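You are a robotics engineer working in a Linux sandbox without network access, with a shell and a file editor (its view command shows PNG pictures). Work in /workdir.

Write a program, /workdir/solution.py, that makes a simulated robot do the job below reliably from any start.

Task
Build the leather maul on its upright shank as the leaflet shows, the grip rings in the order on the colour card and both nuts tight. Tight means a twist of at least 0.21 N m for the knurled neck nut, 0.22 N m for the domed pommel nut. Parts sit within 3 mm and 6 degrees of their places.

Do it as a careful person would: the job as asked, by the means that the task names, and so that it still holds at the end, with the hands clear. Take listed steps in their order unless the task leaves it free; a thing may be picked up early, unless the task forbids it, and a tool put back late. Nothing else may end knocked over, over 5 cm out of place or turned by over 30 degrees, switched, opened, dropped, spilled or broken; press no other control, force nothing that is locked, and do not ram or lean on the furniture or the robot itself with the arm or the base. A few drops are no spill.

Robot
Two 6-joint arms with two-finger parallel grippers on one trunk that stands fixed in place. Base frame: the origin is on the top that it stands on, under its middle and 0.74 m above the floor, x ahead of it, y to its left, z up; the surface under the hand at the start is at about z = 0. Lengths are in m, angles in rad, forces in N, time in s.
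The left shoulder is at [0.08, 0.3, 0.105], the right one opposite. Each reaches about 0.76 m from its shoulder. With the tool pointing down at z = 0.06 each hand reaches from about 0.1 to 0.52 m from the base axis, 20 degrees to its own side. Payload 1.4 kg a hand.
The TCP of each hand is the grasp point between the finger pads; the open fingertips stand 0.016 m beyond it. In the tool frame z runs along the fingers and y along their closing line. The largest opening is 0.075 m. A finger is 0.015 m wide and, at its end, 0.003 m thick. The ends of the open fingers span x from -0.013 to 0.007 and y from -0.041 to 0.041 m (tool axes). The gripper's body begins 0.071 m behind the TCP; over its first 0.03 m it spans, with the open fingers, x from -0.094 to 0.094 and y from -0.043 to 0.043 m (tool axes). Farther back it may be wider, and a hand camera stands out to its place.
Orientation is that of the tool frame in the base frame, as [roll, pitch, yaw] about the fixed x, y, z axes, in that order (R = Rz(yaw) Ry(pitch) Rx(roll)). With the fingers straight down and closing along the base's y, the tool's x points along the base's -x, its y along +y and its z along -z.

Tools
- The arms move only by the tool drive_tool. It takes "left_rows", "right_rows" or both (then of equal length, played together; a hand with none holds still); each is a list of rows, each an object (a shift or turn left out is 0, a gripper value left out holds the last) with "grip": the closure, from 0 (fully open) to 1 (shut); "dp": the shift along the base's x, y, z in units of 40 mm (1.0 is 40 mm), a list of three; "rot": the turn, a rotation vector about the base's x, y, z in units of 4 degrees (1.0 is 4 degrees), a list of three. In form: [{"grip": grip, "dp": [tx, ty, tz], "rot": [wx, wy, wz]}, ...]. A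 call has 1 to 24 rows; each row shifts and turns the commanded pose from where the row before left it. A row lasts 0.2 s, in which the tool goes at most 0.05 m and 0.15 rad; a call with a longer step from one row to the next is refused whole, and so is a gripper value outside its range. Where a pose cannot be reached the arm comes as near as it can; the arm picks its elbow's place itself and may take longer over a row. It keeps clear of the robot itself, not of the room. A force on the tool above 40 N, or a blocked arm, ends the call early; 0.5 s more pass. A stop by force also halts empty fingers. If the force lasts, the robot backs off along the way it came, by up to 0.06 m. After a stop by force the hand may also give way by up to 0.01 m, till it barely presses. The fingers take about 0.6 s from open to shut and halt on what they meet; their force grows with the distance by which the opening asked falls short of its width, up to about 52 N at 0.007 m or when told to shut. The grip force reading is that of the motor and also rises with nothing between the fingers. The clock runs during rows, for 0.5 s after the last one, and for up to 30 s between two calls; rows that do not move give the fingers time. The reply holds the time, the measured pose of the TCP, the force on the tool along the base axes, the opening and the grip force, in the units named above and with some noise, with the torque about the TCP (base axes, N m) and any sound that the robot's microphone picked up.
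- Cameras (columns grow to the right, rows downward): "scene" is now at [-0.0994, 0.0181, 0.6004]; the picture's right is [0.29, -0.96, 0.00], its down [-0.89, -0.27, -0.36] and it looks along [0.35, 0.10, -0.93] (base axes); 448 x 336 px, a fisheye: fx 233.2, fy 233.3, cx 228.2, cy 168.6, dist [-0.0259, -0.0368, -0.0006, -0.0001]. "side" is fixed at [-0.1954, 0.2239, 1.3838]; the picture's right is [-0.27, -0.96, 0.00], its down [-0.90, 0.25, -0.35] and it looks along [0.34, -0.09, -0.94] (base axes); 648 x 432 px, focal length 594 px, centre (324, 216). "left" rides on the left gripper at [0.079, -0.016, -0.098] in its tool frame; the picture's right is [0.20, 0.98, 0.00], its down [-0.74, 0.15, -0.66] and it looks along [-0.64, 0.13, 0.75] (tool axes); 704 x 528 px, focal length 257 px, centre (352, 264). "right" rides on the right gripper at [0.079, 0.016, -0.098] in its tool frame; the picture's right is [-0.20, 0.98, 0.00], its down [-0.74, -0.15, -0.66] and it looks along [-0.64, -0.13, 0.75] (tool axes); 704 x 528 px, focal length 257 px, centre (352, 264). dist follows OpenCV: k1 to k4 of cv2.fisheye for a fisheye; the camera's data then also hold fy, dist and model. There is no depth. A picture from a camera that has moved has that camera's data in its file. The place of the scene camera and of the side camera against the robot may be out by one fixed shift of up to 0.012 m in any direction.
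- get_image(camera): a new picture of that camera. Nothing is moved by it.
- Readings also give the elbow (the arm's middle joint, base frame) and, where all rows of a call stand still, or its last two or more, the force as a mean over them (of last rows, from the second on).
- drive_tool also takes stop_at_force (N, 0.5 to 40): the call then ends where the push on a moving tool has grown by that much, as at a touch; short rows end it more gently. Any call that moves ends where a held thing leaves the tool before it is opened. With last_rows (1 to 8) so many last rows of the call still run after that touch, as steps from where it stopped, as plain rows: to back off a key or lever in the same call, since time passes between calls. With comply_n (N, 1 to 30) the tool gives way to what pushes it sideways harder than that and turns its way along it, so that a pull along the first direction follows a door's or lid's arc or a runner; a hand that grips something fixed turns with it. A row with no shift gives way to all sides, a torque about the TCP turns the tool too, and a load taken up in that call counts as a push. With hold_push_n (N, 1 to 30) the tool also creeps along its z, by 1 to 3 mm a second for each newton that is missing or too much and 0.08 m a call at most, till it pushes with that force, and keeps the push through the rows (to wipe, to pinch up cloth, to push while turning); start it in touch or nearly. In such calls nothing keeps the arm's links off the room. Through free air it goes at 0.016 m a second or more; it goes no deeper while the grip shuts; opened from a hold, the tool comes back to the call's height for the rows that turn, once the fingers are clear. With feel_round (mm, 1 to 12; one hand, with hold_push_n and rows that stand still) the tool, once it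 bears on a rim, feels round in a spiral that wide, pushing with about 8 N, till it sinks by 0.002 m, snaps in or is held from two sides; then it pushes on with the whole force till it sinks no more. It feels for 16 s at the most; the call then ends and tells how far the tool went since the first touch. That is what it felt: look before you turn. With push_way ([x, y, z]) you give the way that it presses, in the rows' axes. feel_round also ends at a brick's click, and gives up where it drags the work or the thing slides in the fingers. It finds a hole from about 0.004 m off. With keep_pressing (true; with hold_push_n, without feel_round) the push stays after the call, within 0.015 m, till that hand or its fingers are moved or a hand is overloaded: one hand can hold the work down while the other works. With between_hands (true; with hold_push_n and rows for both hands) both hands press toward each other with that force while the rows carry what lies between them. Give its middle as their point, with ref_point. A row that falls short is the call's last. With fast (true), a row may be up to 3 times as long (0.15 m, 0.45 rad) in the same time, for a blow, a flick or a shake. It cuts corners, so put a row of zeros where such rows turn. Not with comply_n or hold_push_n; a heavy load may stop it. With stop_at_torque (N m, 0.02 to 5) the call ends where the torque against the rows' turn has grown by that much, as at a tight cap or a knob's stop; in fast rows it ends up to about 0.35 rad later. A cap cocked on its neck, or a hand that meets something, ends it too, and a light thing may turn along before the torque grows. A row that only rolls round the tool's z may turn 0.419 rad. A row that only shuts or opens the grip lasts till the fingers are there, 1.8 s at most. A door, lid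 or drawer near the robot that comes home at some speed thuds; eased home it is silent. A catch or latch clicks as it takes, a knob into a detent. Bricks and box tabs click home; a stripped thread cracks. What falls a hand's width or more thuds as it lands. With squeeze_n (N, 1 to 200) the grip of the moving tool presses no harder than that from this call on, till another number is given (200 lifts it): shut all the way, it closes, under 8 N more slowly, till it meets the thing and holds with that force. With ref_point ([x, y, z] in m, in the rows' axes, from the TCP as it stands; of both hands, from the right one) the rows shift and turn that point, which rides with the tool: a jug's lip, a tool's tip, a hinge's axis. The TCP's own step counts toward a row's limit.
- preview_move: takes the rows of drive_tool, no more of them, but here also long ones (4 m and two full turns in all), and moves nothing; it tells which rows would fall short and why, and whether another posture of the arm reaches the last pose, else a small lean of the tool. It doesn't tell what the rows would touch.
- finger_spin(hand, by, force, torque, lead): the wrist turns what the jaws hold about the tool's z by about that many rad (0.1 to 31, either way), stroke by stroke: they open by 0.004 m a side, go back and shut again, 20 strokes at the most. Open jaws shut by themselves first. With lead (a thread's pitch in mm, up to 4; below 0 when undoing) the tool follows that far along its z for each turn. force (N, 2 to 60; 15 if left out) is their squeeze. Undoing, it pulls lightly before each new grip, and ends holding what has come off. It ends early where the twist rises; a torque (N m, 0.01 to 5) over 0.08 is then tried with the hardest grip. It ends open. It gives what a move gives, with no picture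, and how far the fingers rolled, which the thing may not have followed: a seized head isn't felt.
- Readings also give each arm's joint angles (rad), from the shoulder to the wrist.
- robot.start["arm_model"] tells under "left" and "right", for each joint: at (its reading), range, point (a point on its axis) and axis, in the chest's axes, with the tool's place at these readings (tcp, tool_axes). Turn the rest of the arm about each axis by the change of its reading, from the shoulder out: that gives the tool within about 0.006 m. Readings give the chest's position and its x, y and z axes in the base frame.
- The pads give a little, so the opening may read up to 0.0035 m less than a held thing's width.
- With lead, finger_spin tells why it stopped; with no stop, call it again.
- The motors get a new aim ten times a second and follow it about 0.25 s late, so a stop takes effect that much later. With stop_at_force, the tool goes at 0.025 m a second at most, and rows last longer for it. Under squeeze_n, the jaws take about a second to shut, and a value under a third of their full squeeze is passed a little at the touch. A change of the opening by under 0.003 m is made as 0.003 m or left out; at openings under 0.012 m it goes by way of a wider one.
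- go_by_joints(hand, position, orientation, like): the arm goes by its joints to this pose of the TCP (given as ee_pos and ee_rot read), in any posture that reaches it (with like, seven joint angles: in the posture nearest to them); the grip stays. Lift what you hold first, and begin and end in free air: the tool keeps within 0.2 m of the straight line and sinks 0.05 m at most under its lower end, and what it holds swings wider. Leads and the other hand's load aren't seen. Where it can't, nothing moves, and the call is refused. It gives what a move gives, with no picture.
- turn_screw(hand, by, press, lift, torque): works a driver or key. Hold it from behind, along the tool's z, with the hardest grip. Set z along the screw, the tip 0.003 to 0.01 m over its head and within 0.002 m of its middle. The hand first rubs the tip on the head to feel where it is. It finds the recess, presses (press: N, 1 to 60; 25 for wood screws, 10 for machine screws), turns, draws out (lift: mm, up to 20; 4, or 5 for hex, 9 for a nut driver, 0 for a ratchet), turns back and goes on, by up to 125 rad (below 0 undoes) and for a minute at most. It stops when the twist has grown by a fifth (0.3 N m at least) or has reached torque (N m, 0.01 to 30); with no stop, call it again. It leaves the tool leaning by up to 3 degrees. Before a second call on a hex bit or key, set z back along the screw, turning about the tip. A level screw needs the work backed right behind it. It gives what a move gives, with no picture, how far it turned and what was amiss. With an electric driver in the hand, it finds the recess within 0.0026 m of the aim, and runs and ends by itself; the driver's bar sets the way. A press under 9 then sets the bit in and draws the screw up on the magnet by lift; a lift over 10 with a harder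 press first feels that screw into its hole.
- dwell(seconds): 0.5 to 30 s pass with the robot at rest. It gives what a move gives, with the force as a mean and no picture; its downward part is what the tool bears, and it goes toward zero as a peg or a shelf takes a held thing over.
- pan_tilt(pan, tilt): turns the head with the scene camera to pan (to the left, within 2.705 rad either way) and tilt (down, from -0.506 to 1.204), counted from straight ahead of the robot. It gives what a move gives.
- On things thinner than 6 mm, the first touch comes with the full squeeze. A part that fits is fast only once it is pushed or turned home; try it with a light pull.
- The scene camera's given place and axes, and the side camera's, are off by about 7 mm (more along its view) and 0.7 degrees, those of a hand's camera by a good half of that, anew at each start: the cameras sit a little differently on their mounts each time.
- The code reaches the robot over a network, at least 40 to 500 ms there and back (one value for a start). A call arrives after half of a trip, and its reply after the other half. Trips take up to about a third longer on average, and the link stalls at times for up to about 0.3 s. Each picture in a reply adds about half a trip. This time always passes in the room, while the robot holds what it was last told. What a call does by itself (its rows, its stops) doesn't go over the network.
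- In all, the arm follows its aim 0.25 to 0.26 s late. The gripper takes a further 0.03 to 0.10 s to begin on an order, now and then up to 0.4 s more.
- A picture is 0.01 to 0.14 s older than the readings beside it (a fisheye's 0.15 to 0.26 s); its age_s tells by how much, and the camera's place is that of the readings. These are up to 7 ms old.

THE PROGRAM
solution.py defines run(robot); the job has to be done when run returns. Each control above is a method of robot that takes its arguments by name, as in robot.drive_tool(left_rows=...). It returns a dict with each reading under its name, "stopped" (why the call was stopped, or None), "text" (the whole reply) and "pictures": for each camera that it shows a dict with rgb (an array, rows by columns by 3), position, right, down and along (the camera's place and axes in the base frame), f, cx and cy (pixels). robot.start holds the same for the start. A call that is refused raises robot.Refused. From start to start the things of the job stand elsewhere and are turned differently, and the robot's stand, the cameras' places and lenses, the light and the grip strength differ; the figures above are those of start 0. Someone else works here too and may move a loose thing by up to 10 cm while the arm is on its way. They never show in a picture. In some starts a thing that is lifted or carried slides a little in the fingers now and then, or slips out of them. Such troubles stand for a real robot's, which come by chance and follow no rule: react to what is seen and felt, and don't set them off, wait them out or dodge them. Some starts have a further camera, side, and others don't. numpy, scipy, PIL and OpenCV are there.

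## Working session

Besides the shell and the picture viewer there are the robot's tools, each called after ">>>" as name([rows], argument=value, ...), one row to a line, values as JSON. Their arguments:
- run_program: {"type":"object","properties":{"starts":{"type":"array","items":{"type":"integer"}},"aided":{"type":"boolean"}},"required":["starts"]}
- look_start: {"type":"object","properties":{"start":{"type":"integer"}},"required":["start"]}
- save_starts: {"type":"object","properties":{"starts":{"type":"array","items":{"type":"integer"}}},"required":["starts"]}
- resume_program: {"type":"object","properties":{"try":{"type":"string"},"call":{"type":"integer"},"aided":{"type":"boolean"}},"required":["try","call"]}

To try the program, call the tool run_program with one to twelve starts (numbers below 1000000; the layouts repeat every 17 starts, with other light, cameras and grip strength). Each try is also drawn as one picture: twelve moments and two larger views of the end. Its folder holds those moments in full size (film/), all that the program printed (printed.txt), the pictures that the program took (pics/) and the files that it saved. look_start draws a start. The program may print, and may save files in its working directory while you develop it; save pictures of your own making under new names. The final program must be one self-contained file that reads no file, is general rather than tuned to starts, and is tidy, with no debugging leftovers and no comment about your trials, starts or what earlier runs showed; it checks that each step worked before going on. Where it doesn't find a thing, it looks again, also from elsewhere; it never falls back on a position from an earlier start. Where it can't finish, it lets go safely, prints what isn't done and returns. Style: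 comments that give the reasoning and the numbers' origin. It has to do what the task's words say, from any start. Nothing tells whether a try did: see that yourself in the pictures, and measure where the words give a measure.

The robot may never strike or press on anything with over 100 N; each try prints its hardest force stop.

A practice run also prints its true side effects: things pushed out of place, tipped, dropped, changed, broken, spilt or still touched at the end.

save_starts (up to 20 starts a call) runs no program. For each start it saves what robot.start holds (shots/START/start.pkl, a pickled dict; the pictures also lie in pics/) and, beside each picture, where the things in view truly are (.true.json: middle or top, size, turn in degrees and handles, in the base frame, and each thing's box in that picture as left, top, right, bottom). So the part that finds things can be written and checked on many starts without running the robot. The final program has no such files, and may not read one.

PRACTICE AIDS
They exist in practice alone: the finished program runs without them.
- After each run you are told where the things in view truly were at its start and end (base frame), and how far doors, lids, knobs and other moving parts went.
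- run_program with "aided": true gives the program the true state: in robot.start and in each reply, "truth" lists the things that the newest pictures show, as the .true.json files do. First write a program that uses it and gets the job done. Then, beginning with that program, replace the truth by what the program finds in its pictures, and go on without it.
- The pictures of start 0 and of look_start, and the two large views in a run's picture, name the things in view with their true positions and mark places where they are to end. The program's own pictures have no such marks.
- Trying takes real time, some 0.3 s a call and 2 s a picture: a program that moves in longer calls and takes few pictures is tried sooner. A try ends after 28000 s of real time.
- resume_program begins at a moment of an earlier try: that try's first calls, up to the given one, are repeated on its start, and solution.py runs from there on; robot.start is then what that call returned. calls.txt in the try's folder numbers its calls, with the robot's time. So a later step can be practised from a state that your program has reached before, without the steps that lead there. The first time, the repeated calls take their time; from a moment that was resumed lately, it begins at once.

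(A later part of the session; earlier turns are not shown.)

```bash
cd /workdir; ls; ls dev runs; wc -l dev/*.py
```

```text
dev
pics
runs
shots
solution.py
start0
view
dev:
__pycache__
base.py
cal1.py
cal2.py
cal3.py
cal_004.pkl
devlib.py
exp1.py
exp10.py
exp2.py
exp3.py
exp4.py
exp5.py
exp6.py
exp7.py
exp8.py
exp9.py
fake.py
fric.py
kin.py
mont.py
pics.py
reach.py
show.py
stats.py
vis.py
x3.pkl

runs:
002_start3
003_start3
004_start3
005_start3
006_start3
007_start3
008_start3
009_start3
010_start3
011_start3
012_start3
013_start3
014_start3
  110 dev/base.py
   35 dev/cal1.py
   29 dev/cal2.py
   15 dev/cal3.py
  121 dev/devlib.py
   25 dev/exp1.py
   20 dev/exp10.py
   15 dev/exp2.py
   14 dev/exp3.py
   13 dev/exp4.py
   17 dev/exp5.py
   11 dev/exp6.py
   14 dev/exp7.py
   16 dev/exp8.py
   19 dev/exp9.py
   18 dev/fake.py
   16 dev/fric.py
   44 dev/kin.py
   10 dev/mont.py
   25 dev/pics.py
   11 dev/reach.py
   10 dev/show.py
   35 dev/stats.py
   84 dev/vis.py
  727 total
```

```bash
cd /workdir/dev; cat base.py vis.py
```

```text
import numpy as np, cv2
from scipy.spatial.transform import Rotation

UP = np.array([0.0, 0.0, 1.0])
HANDS = ("left", "right")

def rot(vec): return Rotation.from_rotvec(vec).as_matrix()
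def rotvec(R): return Rotation.from_matrix(R).as_rotvec()
def unit(v): return v / np.linalg.norm(v, axis=-1, keepdims=True)

def axis_turn(axis, angle):
    c, s = np.cos(angle), np.sin(angle)
    R = np.zeros(np.shape(angle) + (3, 3))
    i, j = (axis + 1) % 3, (axis + 2) % 3
    R[..., axis, axis] = 1
    R[..., i, i] = R[..., j, j] = c
    R[..., j, i], R[..., i, j] = s, -s
    return R

def aim(yaw, pitch):
    return axis_turn(2, np.asarray(yaw, float)) @ axis_turn(1, np.pi - np.asarray(pitch, float))

class Chain:
    def __init__(self, start, hand):
        m = start["arm_model"][hand]
        real = [i for i, a in enumerate(m["axis"]) if np.any(a)]
        self.real = real
        at, limits = np.array(m["at"])[real], np.array(m["range"])[real]
        axes, points = unit(np.array(m["axis"])[real]), np.array(m["point"])[real] + start["chest position"]
        tcp = np.array(m["tcp"]) + start["chest position"]
        self.zero = np.array([0, 0, 0, 0, np.pi / 2, 0])
        for i in range(5, -1, -1):
            R = rot(axes[i] * (self.zero[i] - at[i]))
            tcp = points[i] + R @ (tcp - points[i])
            points[i + 1:] = points[i] + (points[i + 1:] - points[i]) @ R.T
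            axes[i + 1:] = axes[i + 1:] @ R.T
        self.axis = [2, 1, 1, 1, 0, 2]
        self.sign = np.sign(axes[range(6), self.axis])
        self.limits = np.sort((limits - self.zero[:, None]) * self.sign[:, None], axis=1)
        wrist = np.array([points[5, 0], points[0, 1], points[4, 2]])
        nodes = np.array([points[0] * [1, 1, 0], points[1], points[2], points[3], wrist, wrist, tcp])
        nodes[:, 1] = nodes[0, 1]
        self.foot, self.links = nodes[0], np.diff(nodes, axis=0)

    def angles(self, readings):
        return (np.array(readings)[self.real] - self.zero) * self.sign

    def frames(self, q):
        R, p = np.eye(3), self.foot + np.zeros(np.shape(q)[:-1] + (3,))
        Rs, ps = [], [p]
        for i in range(6):
            R = R @ axis_turn(self.axis[i], q[..., i])
            p = p + R @ self.links[i]
            Rs.append(R); ps.append(p)
        return ps, Rs

    def fk(self, q):
        ps, Rs = self.frames(q)
        return ps[-1], Rs[-1]

    def ik(self, p, R):
        w = p - R @ self.links[5] - self.foot
        q1 = np.arctan2(w[..., 1], w[..., 0])
        M = axis_turn(2, -q1) @ R
        lean = np.arctan2(M[..., 0, 2], M[..., 2, 2]) % (2 * np.pi)
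        q5 = -np.arcsin(np.clip(M[..., 1, 2], -1, 1))
        q6 = np.arctan2(M[..., 1, 0], M[..., 1, 1])
        x = np.hypot(w[..., 0], w[..., 1]) - self.links[0, 0] - self.links[3, 2] * np.sin(lean)
        z = w[..., 2] - self.links[0, 2] - self.links[3, 2] * np.cos(lean)
        a, b = np.linalg.norm(self.links[1:3], axis=1)
        cos = (x * x + z * z - a * a - b * b) / (2 * a * b)
        bend = np.arccos(np.clip(cos, -1, 1))
        q2 = np.arctan2(x, z) - np.arctan2(b * np.sin(bend), a + b * np.cos(bend))
        q3 = bend - np.arctan2(self.links[2, 0], self.links[2, 2])
        q = np.stack([q1, q2, q3, lean - q2 - q3, q5, q6], -1)
        room = np.minimum(q - self.limits[:, 0], self.limits[:, 1] - q).min(-1)
        return q, np.minimum(room, np.where(cos < 1, bend - 0.3, -1))

MASSES = ((1.3, 2), (1.0, 3), (0.45, 4), (0.4, 5), (0.6, 6))
class Model:
    # offsets 6, sag 3, shift 3, tilt 2, mount shift 3, mount turn 3
    SPREAD = np.r_[np.radians([1, 1.5, 1.5, 4, 2, 4]), np.radians([.15, .25, .5]), .02, .02, .006, np.radians([.4, .4]), [.004] * 3, np.radians([.35] * 3)]
    def __init__(self, start, hand):
        self.chain = Chain(start, hand); self.x = np.zeros(20)
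        pic = start["pictures"][hand]
        p, R = np.array(start[hand + "_ee_pos"]), Rotation.from_euler("xyz", start[hand + "_ee_rot"]).as_matrix()
        self.eye = R.T @ (pic["position"] - p)
        self.eye_axes = R.T @ Rotation.from_matrix(np.array([pic["right"], pic["down"], pic["along"]]).T).as_matrix()
    def load(self, q):
        ps, Rs = self.chain.frames(q)
        at = [(ps[1] + ps[2]) / 2, (ps[2] + ps[3]) / 2, (ps[3] + ps[4]) / 2, ps[4], ps[4] + .07 * Rs[5][..., 2]]
        out = Rs[0][..., 0]
        return np.stack([sum(9.81 * m * ((c - ps[j]) * out).sum(-1) for c, (m, k) in zip(at, MASSES) if k > j) for j in (1, 2, 3)], -1)
    def bend(self, q, x):
        d = np.zeros(np.shape(q)) + x[:6]
        d[..., 1:4] += x[6:9] * self.load(q)
        return d
    def tool(self, q, x=None):
        x = self.x if x is None else x
        p, R = self.chain.fk(q + self.bend(q, x)); T = rot([x[12], x[13], 0])
        return self.chain.foot + x[9:12] + (p - self.chain.foot) @ T.T, T @ R
    def camera(self, q, x=None):
        x = self.x if x is None else x
        p, R = self.tool(q, x)
        return p + R @ (self.eye + x[14:17]), R @ rot(x[17:20]) @ self.eye_axes
    def solve(self, p, R):
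        x = self.x; T = rot([x[12], x[13], 0])
        true, room = self.chain.ik(self.chain.foot + (p - self.chain.foot - x[9:12]) @ T, T.T @ R)
        q = true - self.bend(true - self.bend(true, x), x); L = self.chain.limits
        return q, np.minimum(np.where(room > -.2, np.minimum(q - L[:, 0], L[:, 1] - q).min(-1), room), q[..., 2] - .05)
import numpy as np, cv2
from base import *
from scipy.optimize import least_squares

SHAPES = {
    "ring": [(0.015, 0), (0.016, 0.001), (0.016, 0.009), (0.015, 0.010)],
    "small washer": [(0.015, 0), (0.016, 0.001), (0.016, 0.007), (0.015, 0.008)],
    "wide washer": [(0.022, 0), (0.023, 0.001), (0.023, 0.007), (0.022, 0.008)],
    "neck nut": [(0.0155, 0), (0.0163, 0.001), (0.0163, 0.013), (0.0155, 0.014)],
    "pommel nut": [(0.017, 0), (0.018, 0.001), (0.018, 0.012), (0.015, 0.018), (0.007, 0.022)],
    "head": [(0.025, 0), (0.028, 0.003), (0.028, 0.057), (0.025, 0.060)],
}
NAMES={'maul head':'head','wide brass washer':'wide washer','leather grip ring':'ring','small brass washer':'small washer','knurled neck nut':'neck nut','domed pommel nut':'pommel nut'}

class View:
    def __init__(self, pic, rgb):
        self.rgb = rgb.astype(np.float32)
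        self.p = np.array(pic["position"], float)
        self.R = Rotation.from_matrix(np.array([pic["right"], pic["down"], pic["along"]]).T).as_matrix()
        self.f = np.array([pic["f"], pic.get("fy", pic["f"])]); self.c = np.array([pic["cx"], pic["cy"]]) - 0.5
        self.dist = pic.get("dist") if pic.get("model") == "fisheye" else None
    def project(self, P):
        d = (np.asarray(P) - self.p) @ self.R
        if self.dist is None:
            return self.c + self.f * d[..., :2] / np.maximum(d[..., 2:], 1e-4)
        r = np.linalg.norm(d[..., :2], axis=-1, keepdims=True) + 1e-9
        t = np.arctan2(r, d[..., 2:])
        return self.c + self.f * d[..., :2] / r * t * np.polyval([*self.dist[::-1], 1], t * t)
    def sample(self, uv):
        uv = np.asarray(uv, np.float32)
        flat = uv.reshape(-1, uv.shape[-2], 2)
        return cv2.remap(self.rgb, flat, None, cv2.INTER_LINEAR, borderMode=cv2.BORDER_REPLICATE).reshape(uv.shape[:-1] + (3,))
    def inside(self, uv, m=2):
        h, w = self.rgb.shape[:2]
        return (uv[..., 0] > m) & (uv[..., 0] < w - 1 - m) & (uv[..., 1] > m) & (uv[..., 1] < h - 1 - m)

def body(shape, n=48):
    a = np.linspace(0, 2 * np.pi, n, endpoint=False)
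    return np.array([[r * np.cos(t), r * np.sin(t), z] for r, z in shape for t in a])

def outline(view, pts, n=64):
    uv = view.project(pts)
    hull = cv2.convexHull(uv.astype(np.float32), returnPoints=False)[:, 0]
    hull = np.r_[hull, hull[0]]
    s = np.r_[0, np.cumsum(np.linalg.norm(np.diff(uv[hull], axis=0), axis=1))]
    t = (np.arange(n) + .5) / n * s[-1]
    P = np.stack([np.interp(t, s, pts[hull, k]) for k in range(3)], 1)
    uv = view.project(P)
    tang = unit(np.roll(uv, -1, 0) - np.roll(uv, 1, 0))
    nrm = np.stack([tang[:, 1], -tang[:, 0]], 1)
    nrm *= np.sign(((uv - uv.mean(0)) * nrm).sum())
    return P, uv, nrm

def edges(view, uv, nrm, reach):
    s = np.arange(-reach - 1.5, reach + 1.51, .25)
    prof = view.sample(uv[:, None] + s[:, None] * nrm[:, None])
    prof = (2 * prof + np.roll(prof, 1, 0) * 0 ) / 2
    d = prof[:, 8:] - prof[:, :-8]
    lum = d.mean(-1, keepdims=True)
    g = np.sqrt((((d - .6 * lum)) ** 2).sum(-1)); s = s[4:-4]
    k = np.clip(np.argmax(g * (1 - .3 * (s / reach) ** 2), 1), 2, len(s) - 3); i = np.arange(len(k))
    a, b, c = g[i, k - 2], g[i, k], g[i, k + 2]
    return s[k] + .5 * np.clip(.5 * (a - c) / np.minimum(a - 2 * b + c, -1e-6), -1, 1), b

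def fit_part(view, shape, foot, reaches=(5, 3, 2, 2)):
    pts = body(shape); foot = np.array(foot, float)
    for reach in reaches:
        P, uv, nrm = outline(view, pts + foot)
        off, strength = edges(view, uv, nrm, reach)
        J = np.stack([((view.project(P + e * 1e-4) - uv) * nrm).sum(1) / 1e-4 for e in np.eye(3)], 1)
        w0 = np.minimum(strength / np.median(strength), 1) * view.inside(uv); w = w0
        for _ in range(6):
            x = np.linalg.solve((J.T * w) @ J + 1e3 * np.eye(3), (J.T * w) @ off)
            res = off - J @ x; w = w0 / (1 + (res / (.2 * reach)) ** 2) ** 2
        foot += x
    return foot, np.mean((abs(res) < .7) * view.inside(uv)), np.median(strength)

def gn(res,x,iters=12,scale=.5,nprior=0):
    x=np.array(x,float)
    for it in range(iters):
        r=res(x); J=np.stack([(res(x+e*1e-6)-r)/1e-6 for e in np.eye(len(x))],1)
        s=max(scale,2*np.median(abs(r[:len(r)-nprior]))); w=1/(1+(r/s)**2); w[len(r)-nprior:]=1
        x-=np.linalg.solve((J.T*w)@J,(J.T*w)@r)
    return x,res(x)
```

```bash
cd /workdir/dev; cat devlib.py exp10.py pics.py show.py mont.py stats.py fake.py
```

```text
import pickle, numpy as np
from base import *
class Log:
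    """records every call"""
    def __init__(s,robot):
        s.r=robot; s.start=robot.start; s.Refused=robot.Refused; s.log=[('start',{},s.strip(robot.start))]
    def strip(s,r):
        r=dict(r); r['pictures']={c:{k:v for k,v in p.items() if k!='rgb'} for c,p in r.get('pictures',{}).items()}; return r
    def __getattr__(s,n):
        f=getattr(s.r,n)
        def g(**kw):
            r=f(**kw); s.log.append((n,kw,s.strip(r))); return r
        return g
    def save(s): pickle.dump(s.log,open('log.pkl','wb'))
def logged(fn):
    def run(robot):
        L=Log(robot)
        try: fn(L)
        finally: L.save()
    return run
def RM(rpy): return Rotation.from_euler('xyz',rpy).as_matrix()
GRIP=np.array([[-.003,s*.04,.008,.01] for s in(1,-1)]+[[-.012,s*.045,-.02,.018] for s in(1,-1)]+[[-.03,s*.05,-.05,.028] for s in(1,-1)]+[[-.044+a*.025,s*.025,-.085,.028] for s in(1,-1) for a in(1,-1)]+[[-.044,0,-.12,.035],[-.044,0,-.166,.06],[.079,0,-.098,.035],[.03,0,-.11,.02]])
def balls(ch,q):
    ps,Rs=ch.frames(q); P=[ps[6][...,None,:]+np.einsum('...ij,kj->...ki',Rs[5],GRIP[:,:3])]; r=list(GRIP[:,3])
    for i in(1,2):
        for t in np.linspace(.2,1,5): P.append((ps[i]*(1-t)+ps[i+1]*t)[...,None,:]); r.append(.045)
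    return np.concatenate(P,-2),np.array(r)
class Sim:
    def __init__(s,robot,shank=(.33,.01),head=(.437,.109),wall=.49,start=None):
        s.r=robot; s.st=robot.start; s.ch={h:Chain(start or robot.start,h) for h in HANDS}; s.shank=np.array(shank); s.head=np.array(head); s.wall=wall
    def q(s,h): return s.ch[h].angles(s.st[h+'_joint angles'])
    def pose(s,h): return np.array(s.st[h+'_ee_pos']),RM(s.st[h+'_ee_rot'])
    def clear(s,h,q,qo=None):
        P,r=balls(s.ch[h],q); o='left' if h=='right' else 'right'
        def cyl(c,R,H):
            a=np.linalg.norm(P[...,:2]-c,axis=-1)-R; b=P[...,2]-H
            return np.hypot(np.maximum(a,0),np.maximum(b,0))-r
        d=[P[...,2]-r-.02,cyl(s.shank,.01,.211),cyl(s.head,.028,.06),cyl(np.array([-.04,0]),.06,.7),s.wall+P[...,2]*.36-P[...,0]-r,cyl(s.ch[o].foot[:2],.06,.15)]
        Po,ro=balls(s.ch[o],s.q(o) if qo is None else qo)
        d.append((np.linalg.norm(P[...,None,:]-Po,axis=-1)-ro).min(-1)-r)
        own=cyl(s.ch[h].foot[:2],.06,.15); own[...,len(GRIP):]=1; d.append(own)
        return np.min(d,axis=(0,-1))
    def rows(s,ps,Rs): return [{'dp':list((ps[i+1]-ps[i])/.04),'rot':list(np.degrees(rotvec(Rs[i+1]@Rs[i].T))/4)} for i in range(len(ps)-1)]
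    def drive(s,h,rows,**kw):
        while rows:
            r=s.r.drive_tool(**{h+'_rows':rows[:24]},**kw); rows=rows[24:]; s.st=r
            ex=[l for l in r['text'].split('\n') if not l.startswith(('clock','left_','right_','chest','head pan')) and 'joints allow' not in l]
            if ex: print('   !',r['clock'],ex)
            if r['stopped']: break
        return r
    def joint(s,h,q,still=1,**kw):
        q0=s.q(h); ch=s.ch[h]
        for n in range(1,100):
            ps,Rs=ch.fk(q0+np.linspace(0,1,n+1)[:,None]*(q-q0)); rows=s.rows(ps,Rs)
            if max(np.linalg.norm(r['dp']) for r in rows)<.9 and max(np.linalg.norm(r['rot']) for r in rows)<1.9: break
        return s.drive(h,rows+[{}]*still,**kw)
    def line(s,h,p,R=None,step=.02,still=1,**kw):
        p0,R0=s.pose(h); R=R0 if R is None else R; rv=rotvec(R@R0.T); n=int(max(np.linalg.norm(p-p0)/step,np.linalg.norm(rv)/.12))+1
        return s.drive(h,[{'dp':list((p-p0)/n/.04),'rot':list(np.degrees(rv)/n/4)}]*n+[{}]*still,**kw)
    def pathok(s,h,a,b,m=.02): return s.clear(h,a+np.linspace(0,1,25)[1:,None]*(b-a)).min()>m
    def goto(s,h,p,R,m=.02):
        q,room=s.ch[h].ik(np.array(p),R); assert room>0,room; q0=s.q(h); rng=np.random.default_rng(0)
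        if not s.pathok(h,q0,q,m):
            for i in range(500):
                v=np.clip((q0+q)/2+rng.normal(size=6)*(.1+i/500),s.ch[h].limits[:,0]+.1,s.ch[h].limits[:,1]-.1)
                if s.pathok(h,q0,v,m) and s.pathok(h,v,q,m): s.joint(h,v,still=0); break
            else: raise RuntimeError('no path')
        r=s.joint(h,q); pp,RR=s.pose(h)
        print(h,r['clock'],'err mm',((pp-p)*1e3).round(1),'deg',np.degrees(rotvec(RR@R.T)).round(2),'dq',np.degrees(s.q(h)-q).round(2),'F',r[h+'_force'])
        return r
    def look(s,h): return s.r.get_image(camera=h)
np.set_printoptions(precision=2,suppress=True,linewidth=170)
D=np.radians
class Cal(Sim):
    def __init__(s,robot,f='x3.pkl',**kw):
        X,start=pickle.load(open('/workdir/dev/'+f,'rb')); Sim.__init__(s,robot,start=start,**kw); s.M={h:Model(start,h) for h in HANDS}
        for h in HANDS: s.M[h].x=X[h]
    def q(s,h): return s.ch[h].ik(*s.pose(h))[0]
    def true(s,h): return s.M[h].tool(s.q(h))
    def nom(s,h,p,R):
        q,room=s.M[h].solve(np.array(p),R); assert room>0,room; return s.ch[h].fk(q)
    def tgoto(s,h,p,R,**kw): return s.goto(h,*s.nom(h,p,R),**kw)
    def tline(s,h,p,R,**kw):
        r=s.line(h,*s.nom(h,p,R),**kw); s.show(h,p,R); return r
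    def show(s,h,p=np.zeros(3),R=None):
        pp,RR=s.true(h); r=s.st
        print(h[0],r['clock'],'p',((pp-p)*1e3).round(1),'r',np.degrees(rotvec(RR@R.T)).round(1) if R is not None else '','F',r[h+'_force'],r[h+'_wrist_torque'],'gap',r[h+'_finger_gap'],r[h+'_gripper_force'])
    def settle(s,h,p,R,n=4,tol=.0004):
        for i in range(n):
            if np.linalg.norm(s.true(h)[0]-p)<tol: break
            s.tline(h,p,R,still=1)
    def things(s,name,r=None):
        return [(t['centre'],t['yaw'],t['tilt']) for t in (r or s.st).get('truth',[]) if name in t['name']]
def pick(S,h,c,zg,yaw,pitch,tool=(0,0,0),squeeze=30,openv=0,obs=None):
    R=aim(yaw,pitch); p=np.array([c[0],c[1],zg])-R@tool
    S.tgoto(h,p+[0,0,.07],R,m=-.01); S.drive(h,[{'grip':openv}]); S.tline(h,p+[0,0,.01],R); S.look(h); S.tline(h,p,R); S.settle(h,p,R,3,.001); S.look(h)
    if obs: S.look(obs)
    S.drive(h,[{'grip':1}],squeeze_n=squeeze); S.show(h,p,R); S.look(h)
    held=R.T@np.zeros(3); pp,RR=S.true(h); held=RR.T@(np.array([c[0],c[1],0])-pp); held[1]=(RR.T@[0,0,-pp[2]])[1]
    S.tline(h,p+[0,0,.08],R); S.look(h)
    return held
def resume(robot,**kw):
    S=Cal(robot,**kw); S.st=robot.dwell(seconds=.5); return S
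def over(S,h,held,yaw,pitch,name):
    R=aim(yaw,pitch); top=np.array([*S.shank,.211]); p=top-R@held
    out=np.array([np.cos(yaw),np.sin(yaw),0])
    S.tgoto(h,p-.07*out+[0,0,.025],R,m=-.005); S.tline(h,p+[0,0,.02],R); S.settle(h,p+[0,0,.006],R,5,.0008)
    r=S.look(h); print(S.things(name,r)); return p,R
def arc(S,h,c,tool,y0,y1,pitch,step=.13,dz=0):
    n=int(abs(y1-y0)/step)+1; ys=np.linspace(y0,y1,n+1); R=aim(ys,pitch+0*ys); P=c-R@tool; P[:,2]+=np.linspace(0,dz,n+1)
    q,room=S.M[h].solve(P,R); assert room.min()>0,room
    return S.ch[h].fk(q)
def stroke(S,h,c,tool,y0,y1,pitch,sq,name,opening=.36,step=.13,**kw):
    S.settle(h,c-aim(y0,pitch)@tool,aim(y0,pitch),2,.002)
    S.drive(h,[{'grip':1}],squeeze_n=sq); g=S.st[h+'_finger_gap'],S.st[h+'_gripper_force']; a0=S.things(name,S.look(h))
    ps,Rs=arc(S,h,c,tool,y0,y1,pitch,step); r=S.drive(h,S.rows(ps,Rs),**kw); pp,RR=S.true(h)
    a1=S.things(name,S.look(h)); e=np.degrees(rotvec(RR@aim(y1,pitch).T)); 
    print(r['clock'],g,'end',((pp+RR@tool-c)*1e3).round(1),e.round(1),r[h+'_force'],r[h+'_wrist_torque'],r[h+'_finger_gap'],a0,a1,'turn',(a0[0][1]-a1[0][1])%360 if a0 and a1 else '')
    S.drive(h,[{'grip':opening}])
    yn=np.arctan2(RR[1,2],RR[0,2]); ps,Rs=arc(S,h,c,tool,yn,y0,pitch); ps[0],Rs[0]=S.pose(h); S.drive(h,S.rows(ps,Rs))
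    return a1
from devlib import *
@logged
def run(robot):
    S=resume(robot,head=(9,9.)); sh=S.show; S.show=lambda *a:0
    h='right'; p,R=S.true(h); R=aim(D(49),D(30)); p=p+[.002,.001,-.002]
    S.settle(h,p,R,6,.0007); S.drive(h,[{'dp':[0,0,-.04]}]*12); S.tline(h,p+[0,0,-.06],R,step=.008); S.drive(h,[{'grip':.3}]); S.tline(h,p+[-.04,-.045,-.03],R)
    S.tgoto('left',[.26,.16,.22],aim(D(-47),D(45)),m=-.01)
    held=pick(S,h,(.439,-.199),.002,D(15),D(30),tool=np.array([0,0,.015]),openv=.25,squeeze=30)
    held=held+aim(0,D(30)).T@[-.0015,0,0]
    p,R=over(S,h,held,D(49),D(30),'pommel'); S.look('left'); c=np.array([.33,.01,.217])
    ps,Rs=arc(S,h,c,held,D(49),D(49+42),D(30)); S.drive(h,S.rows(ps,Rs)); R=aim(D(91),D(30)); S.settle(h,c-R@held,R,6,.0008); print(S.things('pommel',S.look(h)))
    S.show=sh
    for i in range(4):
        S.drive(h,[{'dp':[0,0,-.04]}]*2); S.show(h,c-R@held,R); print(S.things('pommel',S.look(h)))
    c[2]=.21
    for a,b in((91,70),(70,49),(49,28),(28,7)):
        ps,Rs=arc(S,h,c,held,D(a),D(b),D(30)); S.drive(h,S.rows(ps,Rs)); R=aim(D(b),D(30)); S.show(h,c-R@held,R); print(S.things('pommel',S.look(h)))
    S.look('left')
    for i in range(4):
        S.drive(h,[{'dp':[0,0,.04]}]*2); S.show(h,c-R@held,R); print(S.things('pommel',S.look(h)),S.things('shank',S.look(h)))
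import json,cv2,numpy as np,glob
from mont import *
def pic(run,name):
    d=glob.glob(f'/workdir/runs/{run}*')[0] if not str(run).startswith('/') else run
    c=json.load(open(f'{d}/pics/{name}.json'))
    c={k:(np.array(v) if isinstance(v,list) else v) for k,v in c.items()}
    c['rgb']=cv2.cvtColor(cv2.imread(f'{d}/pics/{name}.png'),cv2.COLOR_BGR2RGB)
    return c
def proj(c,P):
    d=np.asarray(P)-c['position']; x,y,z=d@c['right'],d@c['down'],d@c['along']
    return np.stack([c['cx']+c['f']*x/z,c['cy']+c['f']*y/z],-1)
import pickle,os
def runlog(run):
    """list of pictures with the latest readings and truth"""
    d=sorted(glob.glob(f'/workdir/runs/{run}_*'))[0]; log=pickle.load(open(d+'/log.pkl','rb'))
    files=sorted([f for f in glob.glob(d+'/pics/*.png') if not os.path.basename(f).startswith('000')],key=lambda f:int(os.path.basename(f).split('_')[0]))
    files=files[len(files)-sum(len(r['pictures']) for n,kw,r in log[1:]):]
    out=[]; st=log[0][2]
    for n,kw,r in log[1:]:
        if 'left_ee_pos' in r: st=r
        for cam,p in r['pictures'].items():
            f=files.pop(0); assert cam in f
            p=dict(p,cam=cam,file=f,st=st,truth=r.get('truth')); out.append(p)
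    return log,out
def rgb(p): return cv2.cvtColor(cv2.imread(p['file']),cv2.COLOR_BGR2RGB)
from pics import *; import sys
log,P=runlog(sys.argv[1]); ims=[]
for a in sys.argv[2:]:
    a=[int(x) for x in a.split(',')]; p=P[a[0]]; im=rgb(p)
    if p['cam'] in('left','right'): im=im[::-1,::-1]
    im=(255*(im/255.)**.7).astype(np.uint8)
    if len(a)>1:
        x,y,w=a[1:]; im=im[max(0,y-w*3//8):y+w*3//8,max(0,x-w//2):x+w//2]
    im=cv2.resize(im,(560,420),interpolation=cv2.INTER_CUBIC); cv2.putText(im,f"{a[0]} {p['cam']} {p['st']['clock']}",(5,20),0,.6,(255,255,0),2); ims.append(im)
print(len(P)); save('a.png',mont(ims,min(len(ims),3 if len(ims)!=4 else 2)))
import pickle,sys,numpy as np,cv2
def load(s): return pickle.load(open(f'/workdir/shots/{s}/start.pkl','rb'))
def mont(ims,n):
    while len(ims)%n: ims.append(np.zeros_like(ims[0]))
    return np.vstack([np.hstack(ims[i:i+n]) for i in range(0,len(ims),n)])
def save(p,im): cv2.imwrite('/workdir/view/'+p,cv2.cvtColor(im,cv2.COLOR_RGB2BGR))
if __name__=='__main__':
    save('side_a.png',mont([load(s)['pictures']['side']['rgb'] for s in range(9)],3))
    save('side_b.png',mont([load(s)['pictures']['side']['rgb'] for s in range(9,17)],3))
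    save('scene_a.png',mont([load(s)['pictures']['scene']['rgb'] for s in range(16)],4))
import json,glob,pickle,numpy as np,cv2
from mont import *
def truth(s):
    T={}
    for f in glob.glob(f'/workdir/shots/{s}/pics/*.true.json'):
        for t in json.load(open(f))['things']:
            T[(t['name'],tuple(t['centre']))]=t
    return list(T.values())
if __name__=='__main__':
  ims=[]
  for s in range(17):
    d=load(s); T=truth(s)
    print(s,len(T),list(d['pictures']),'L',d['left_ee_pos'],d['left_ee_rot'],'R',d['right_ee_pos'],d['right_ee_rot'],d['head pan, tilt'],d['chest position'], d['arm_model']['left']['point'][0])
    im=np.full((400,480,3),255,np.uint8)
    P=lambda x,y:(int(240-y*400),int(340-x*400))
    for y in(.3,-.3): cv2.circle(im,P(.06,y),16,(0,0,0),-1)
    cv2.circle(im,P(0,0),3,(0,0,0),-1)
    for t in T:
        c=t['centre'];sz=t['size']
        if t['name'] in('colour card','leaflet'):
            a=np.radians(t['yaw']);u=np.array([np.cos(a),np.sin(a)]);v=np.array([-u[1],u[0]])
            pts=[P(*(np.array(c[:2])+i*u*sz[0]/2+j*v*sz[1]/2)) for i,j in((1,1),(1,-1),(-1,-1),(-1,1))]
            cv2.polylines(im,[np.array(pts)],True,(0,0,255),1)
            print('    ',t['name'],c,sz,t['yaw'])
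        else:
            col={'maul head':(128,128,128),'wide brass washer':(200,200,0),'small brass washer':(255,150,0),'knurled neck nut':(0,0,255),'domed pommel nut':(255,0,255)}.get(t['name'],(150,70,30))
            cv2.circle(im,P(c[0],c[1]),int(sz[0]*200),col,-1)
    cv2.putText(im,str(s),(5,25),0,.8,(0,0,0));cv2.rectangle(im,(0,0),(479,399),(0,0,0))
    ims.append(im)
  save('lay.png',mont(ims,4))
  import collections
  S=collections.defaultdict(set)
  for s in range(17):
    for t in truth(s): S[t['name']].add((tuple(t['size']),t['tilt']))
  print(S)
from devlib import *
from mont import load
class Fake:
    Refused=Exception
    def __init__(s,n):
        s.start=load(n); s.st=dict(s.start); s.ch={h:Chain(s.start,h) for h in HANDS}
    def drive_tool(s,**kw):
        st=s.st=dict(s.st); st['text']='clock'
        for h in HANDS:
            p,R=np.array(st[h+'_ee_pos']),RM(st[h+'_ee_rot'])
            for r in kw.get(h+'_rows',[]):
                p=p+.04*np.array(r.get('dp',[0,0,0])); R=rot(np.radians(4)*np.array(r.get('rot',[0,0,0])))@R
            q,room=s.ch[h].ik(p,R); 
            if room<0: print('ROOM',room)
            j=np.zeros(7); j[s.ch[h].real]=q*s.ch[h].sign+s.ch[h].zero
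            st[h+'_ee_pos']=p; st[h+'_ee_rot']=Rotation.from_matrix(R).as_euler('xyz'); st[h+'_joint angles']=j
        return st
    def get_image(s,**kw): return {}
```

```bash
cd /workdir; tail -5 runs/014_start3/calls.txt; cat runs/014_start3/printed.txt | tail -20; ls start0/pics; cat dev/cal3.py dev/cal2.py
```

```text
446 774.3 s drive_tool
447 775.7 s drive_tool
448 777.1 s drive_tool
449 777.5 s get_image
450 778.2 s get_image
left 750.0 err mm [1.  0.6 3.1] deg [0.26 0.17 0.25] dq [ 0.09  0.63 -1.19  0.83 -0.21 -0.01] F [-1.5, -1.1, 1.4]
right 752.6 err mm [-1.7 -1.1  4.3] deg [ 0.1  -0.18  0.26] dq [-0.16 -0.74 -0.04  0.58 -0.23 -0.36] F [1.1, 0.0, 0.9]
right 768.0 err mm [ 7.4 -2.6 -0.1] deg [ 0.25  0.26 -0.32] dq [-1.52  0.74 -0.8   0.08 -0.86 -0.91] F [1.4, 1.1, -1.0]
[([0.328, 0.011, 0.229], 53.0, 0)]
Traceback (most recent call last):
  File "/workdir/dev/devlib.py", line 18, in run
    try: fn(L)
         ~~^^^
  File "/workdir/dev/exp10.py", line 11, in run
    ps,Rs=arc(S,h,c,held,D(49),D(49+42),D(30)); S.drive(h,S.rows(ps,Rs)); R=aim(D(91),D(30)); S.settle(h,c-R@held,R,6,.0008); print(S.things('pommel',S.look(h)))
          ~~~^^^^^^^^^^^^^^^^^^^^^^^^^^^^^^^^^
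  File "/workdir/dev/devlib.py", line 111, in arc
    q,room=S.M[h].solve(P,R); assert room.min()>0,room
                                     ^^^^^^^^^^^^
AssertionError: [ 0.22  0.21  0.19  0.15  0.1   0.04 -0.04]
000_left.json
000_left.png
000_right.json
000_right.png
000_scene.json
000_scene.png
000_side.json
000_side.png
import pickle,sys
from vis import *
np.set_printoptions(precision=2,suppress=True,linewidth=170)
out,T,start=pickle.load(open(f'cal_{sys.argv[1]}.pkl','rb')); X={}
for h in HANDS:
    M=Model(start,h); O=[o for o in out if o['p']['cam']==h]
    Q=np.array([M.chain.ik(np.array(o['p']['st'][h+'_ee_pos']),Rotation.from_euler('xyz',o['p']['st'][h+'_ee_rot']).as_matrix())[0] for o in O])
    B=[(k,b) for k,o in enumerate(O) for b in o['obs'] if abs(b[3]-1.02)<.04]; K=np.array([k for k,b in B]); I=np.array([b[0] for k,b in B]); P=np.array([b[1] for k,b in B]); U=np.array([b[2] for k,b in B])
    def res(x):
        p,R=M.camera(Q,x[:20]); dl=np.c_[x[20:].reshape(-1,2),np.zeros(len(T))]; d=np.einsum('nj,njk->nk',P+dl[I]-p[K],R[K])
        return np.r_[(np.array([351.5,263.5])+O[0]['p']['f']*d[:,:2]/d[:,2:]-U).ravel(),.3*x[:20]/M.SPREAD,.3*x[20:]/.0004]
    x,e=gn(res,np.zeros(20+2*len(T)),nprior=20+2*len(T)); e=e[:2*len(B)]; X[h]=x[:20]
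    print(h,'rms %.2f med %.2f'%(np.sqrt(np.mean(e**2)),np.median(abs(e))),np.degrees(x[:9]),x[9:12]*1e3,np.degrees(x[12:14]),x[14:17]*1e3,np.degrees(x[17:20]))
    M.x=x[:20]; q0=M.chain.angles(start[h+'_joint angles']); print('start err',(M.tool(q0)[0]-start[h+'_ee_pos'])*1e3)
pickle.dump((X,start),open('x3.pkl','wb'))
import pickle,sys
from vis import *
from devlib import RM
np.set_printoptions(precision=2,suppress=True,linewidth=170)
out,T,start=pickle.load(open(f'cal_{sys.argv[1]}.pkl','rb'))
def grav(ch,q):
    ps,Rs=ch.frames(q); ms=[(1.3,(ps[1]+ps[2])/2,2),(1.0,(ps[2]+ps[3])/2,3),(.45,(ps[3]+ps[4])/2,4),(.4,ps[4],5),(.6,ps[4]+Rs[5]@[0.005,0,.07],6)]
    return np.array([sum(np.cross(c-ps[i],[0,0,-9.81*m])@Rs[i][:,ch.axis[i]] for m,c,k in ms if k>i) for i in range(6)])
for h in HANDS:
    ch=Chain(start,h); O=[o for o in out if o['p']['cam']==h]
    for o in O:
        st=o['p']['st']; tp,tR=np.array(st[h+'_ee_pos']),RM(st[h+'_ee_rot']); o['mp']=tR.T@(o['p0']-tp); o['mR']=tR.T@o['R0']
        o['q']=ch.angles(st[h+'_joint angles']); o['g']=grav(ch,o['q'])
        o['ob']=[b for b in o['obs'] if abs(b[3]-1.02)<.04]
    mp=np.mean([o['mp'] for o in O],0); mR=Rotation.from_matrix([o['mR'] for o in O]).mean().as_matrix(); print(h,mp*1e3,np.std([o['mp'] for o in O],0)*1e3,O[0]['p']['f'])
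    for name,mask in [('off+mount',[0,1]),('+comp',[0,1,2]),('+sign',[0,1,3]),('+comp+sign',[0,1,2,3]),('+comp+gain',[0,1,2,4]),('+comp+base',[0,1,2,5]),('comp+links',[0,1,2,6]),('all',[0,1,2,3,4,5,6])]:
        M=np.zeros((7,6)); M[mask]=1
        def res(x):
            y=x[:42].reshape(7,6)*M; dl=x[42:].reshape(-1,2); r=[]; L0=ch.links.copy(); ch.links=L0*(1+y[6][:,None])
            for o in O:
                q=o['q']+y[0]+y[2]*o['g']+y[3]*np.tanh(o['g']/.2)+y[4]*o['q']; p,R=ch.fk(q)
                Rb=rot(y[5,:3]); p=ch.foot+Rb@(p-ch.foot)+y[5,3:]*.1; R=Rb@R
                cp=p+R@(mp+y[1,:3]); cR=R@rot(y[1,3:])@mR
                X=np.array([b[1]+[*dl[b[0]],0] for b in o['ob']]); d=(X-cp)@cR
                r.append((np.array([351.5,263.5])+o['p']['f']*d[:,:2]/d[:,2:]-np.array([b[2] for b in o['ob']])).ravel())
            ch.links=L0
            return np.r_[np.concatenate(r),x[:42]/.3,x[6:9]/.02,x[9:12]/.03,x[42:]/.0015]
        x,e=gn(res,np.zeros(42+2*len(T)),nprior=48+2*len(T)); y=x[:42].reshape(7,6)*M; e=e[:-48-2*len(T)]
        print(name,'rms %.2f med %.2f'%(np.sqrt(np.mean(e**2)),np.median(abs(e))),'off',np.degrees(y[0]),'mount',y[1,:3]*1e3,np.degrees(y[1,3:]),*[np.degrees(y[k]) for k in mask[2:]])
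```

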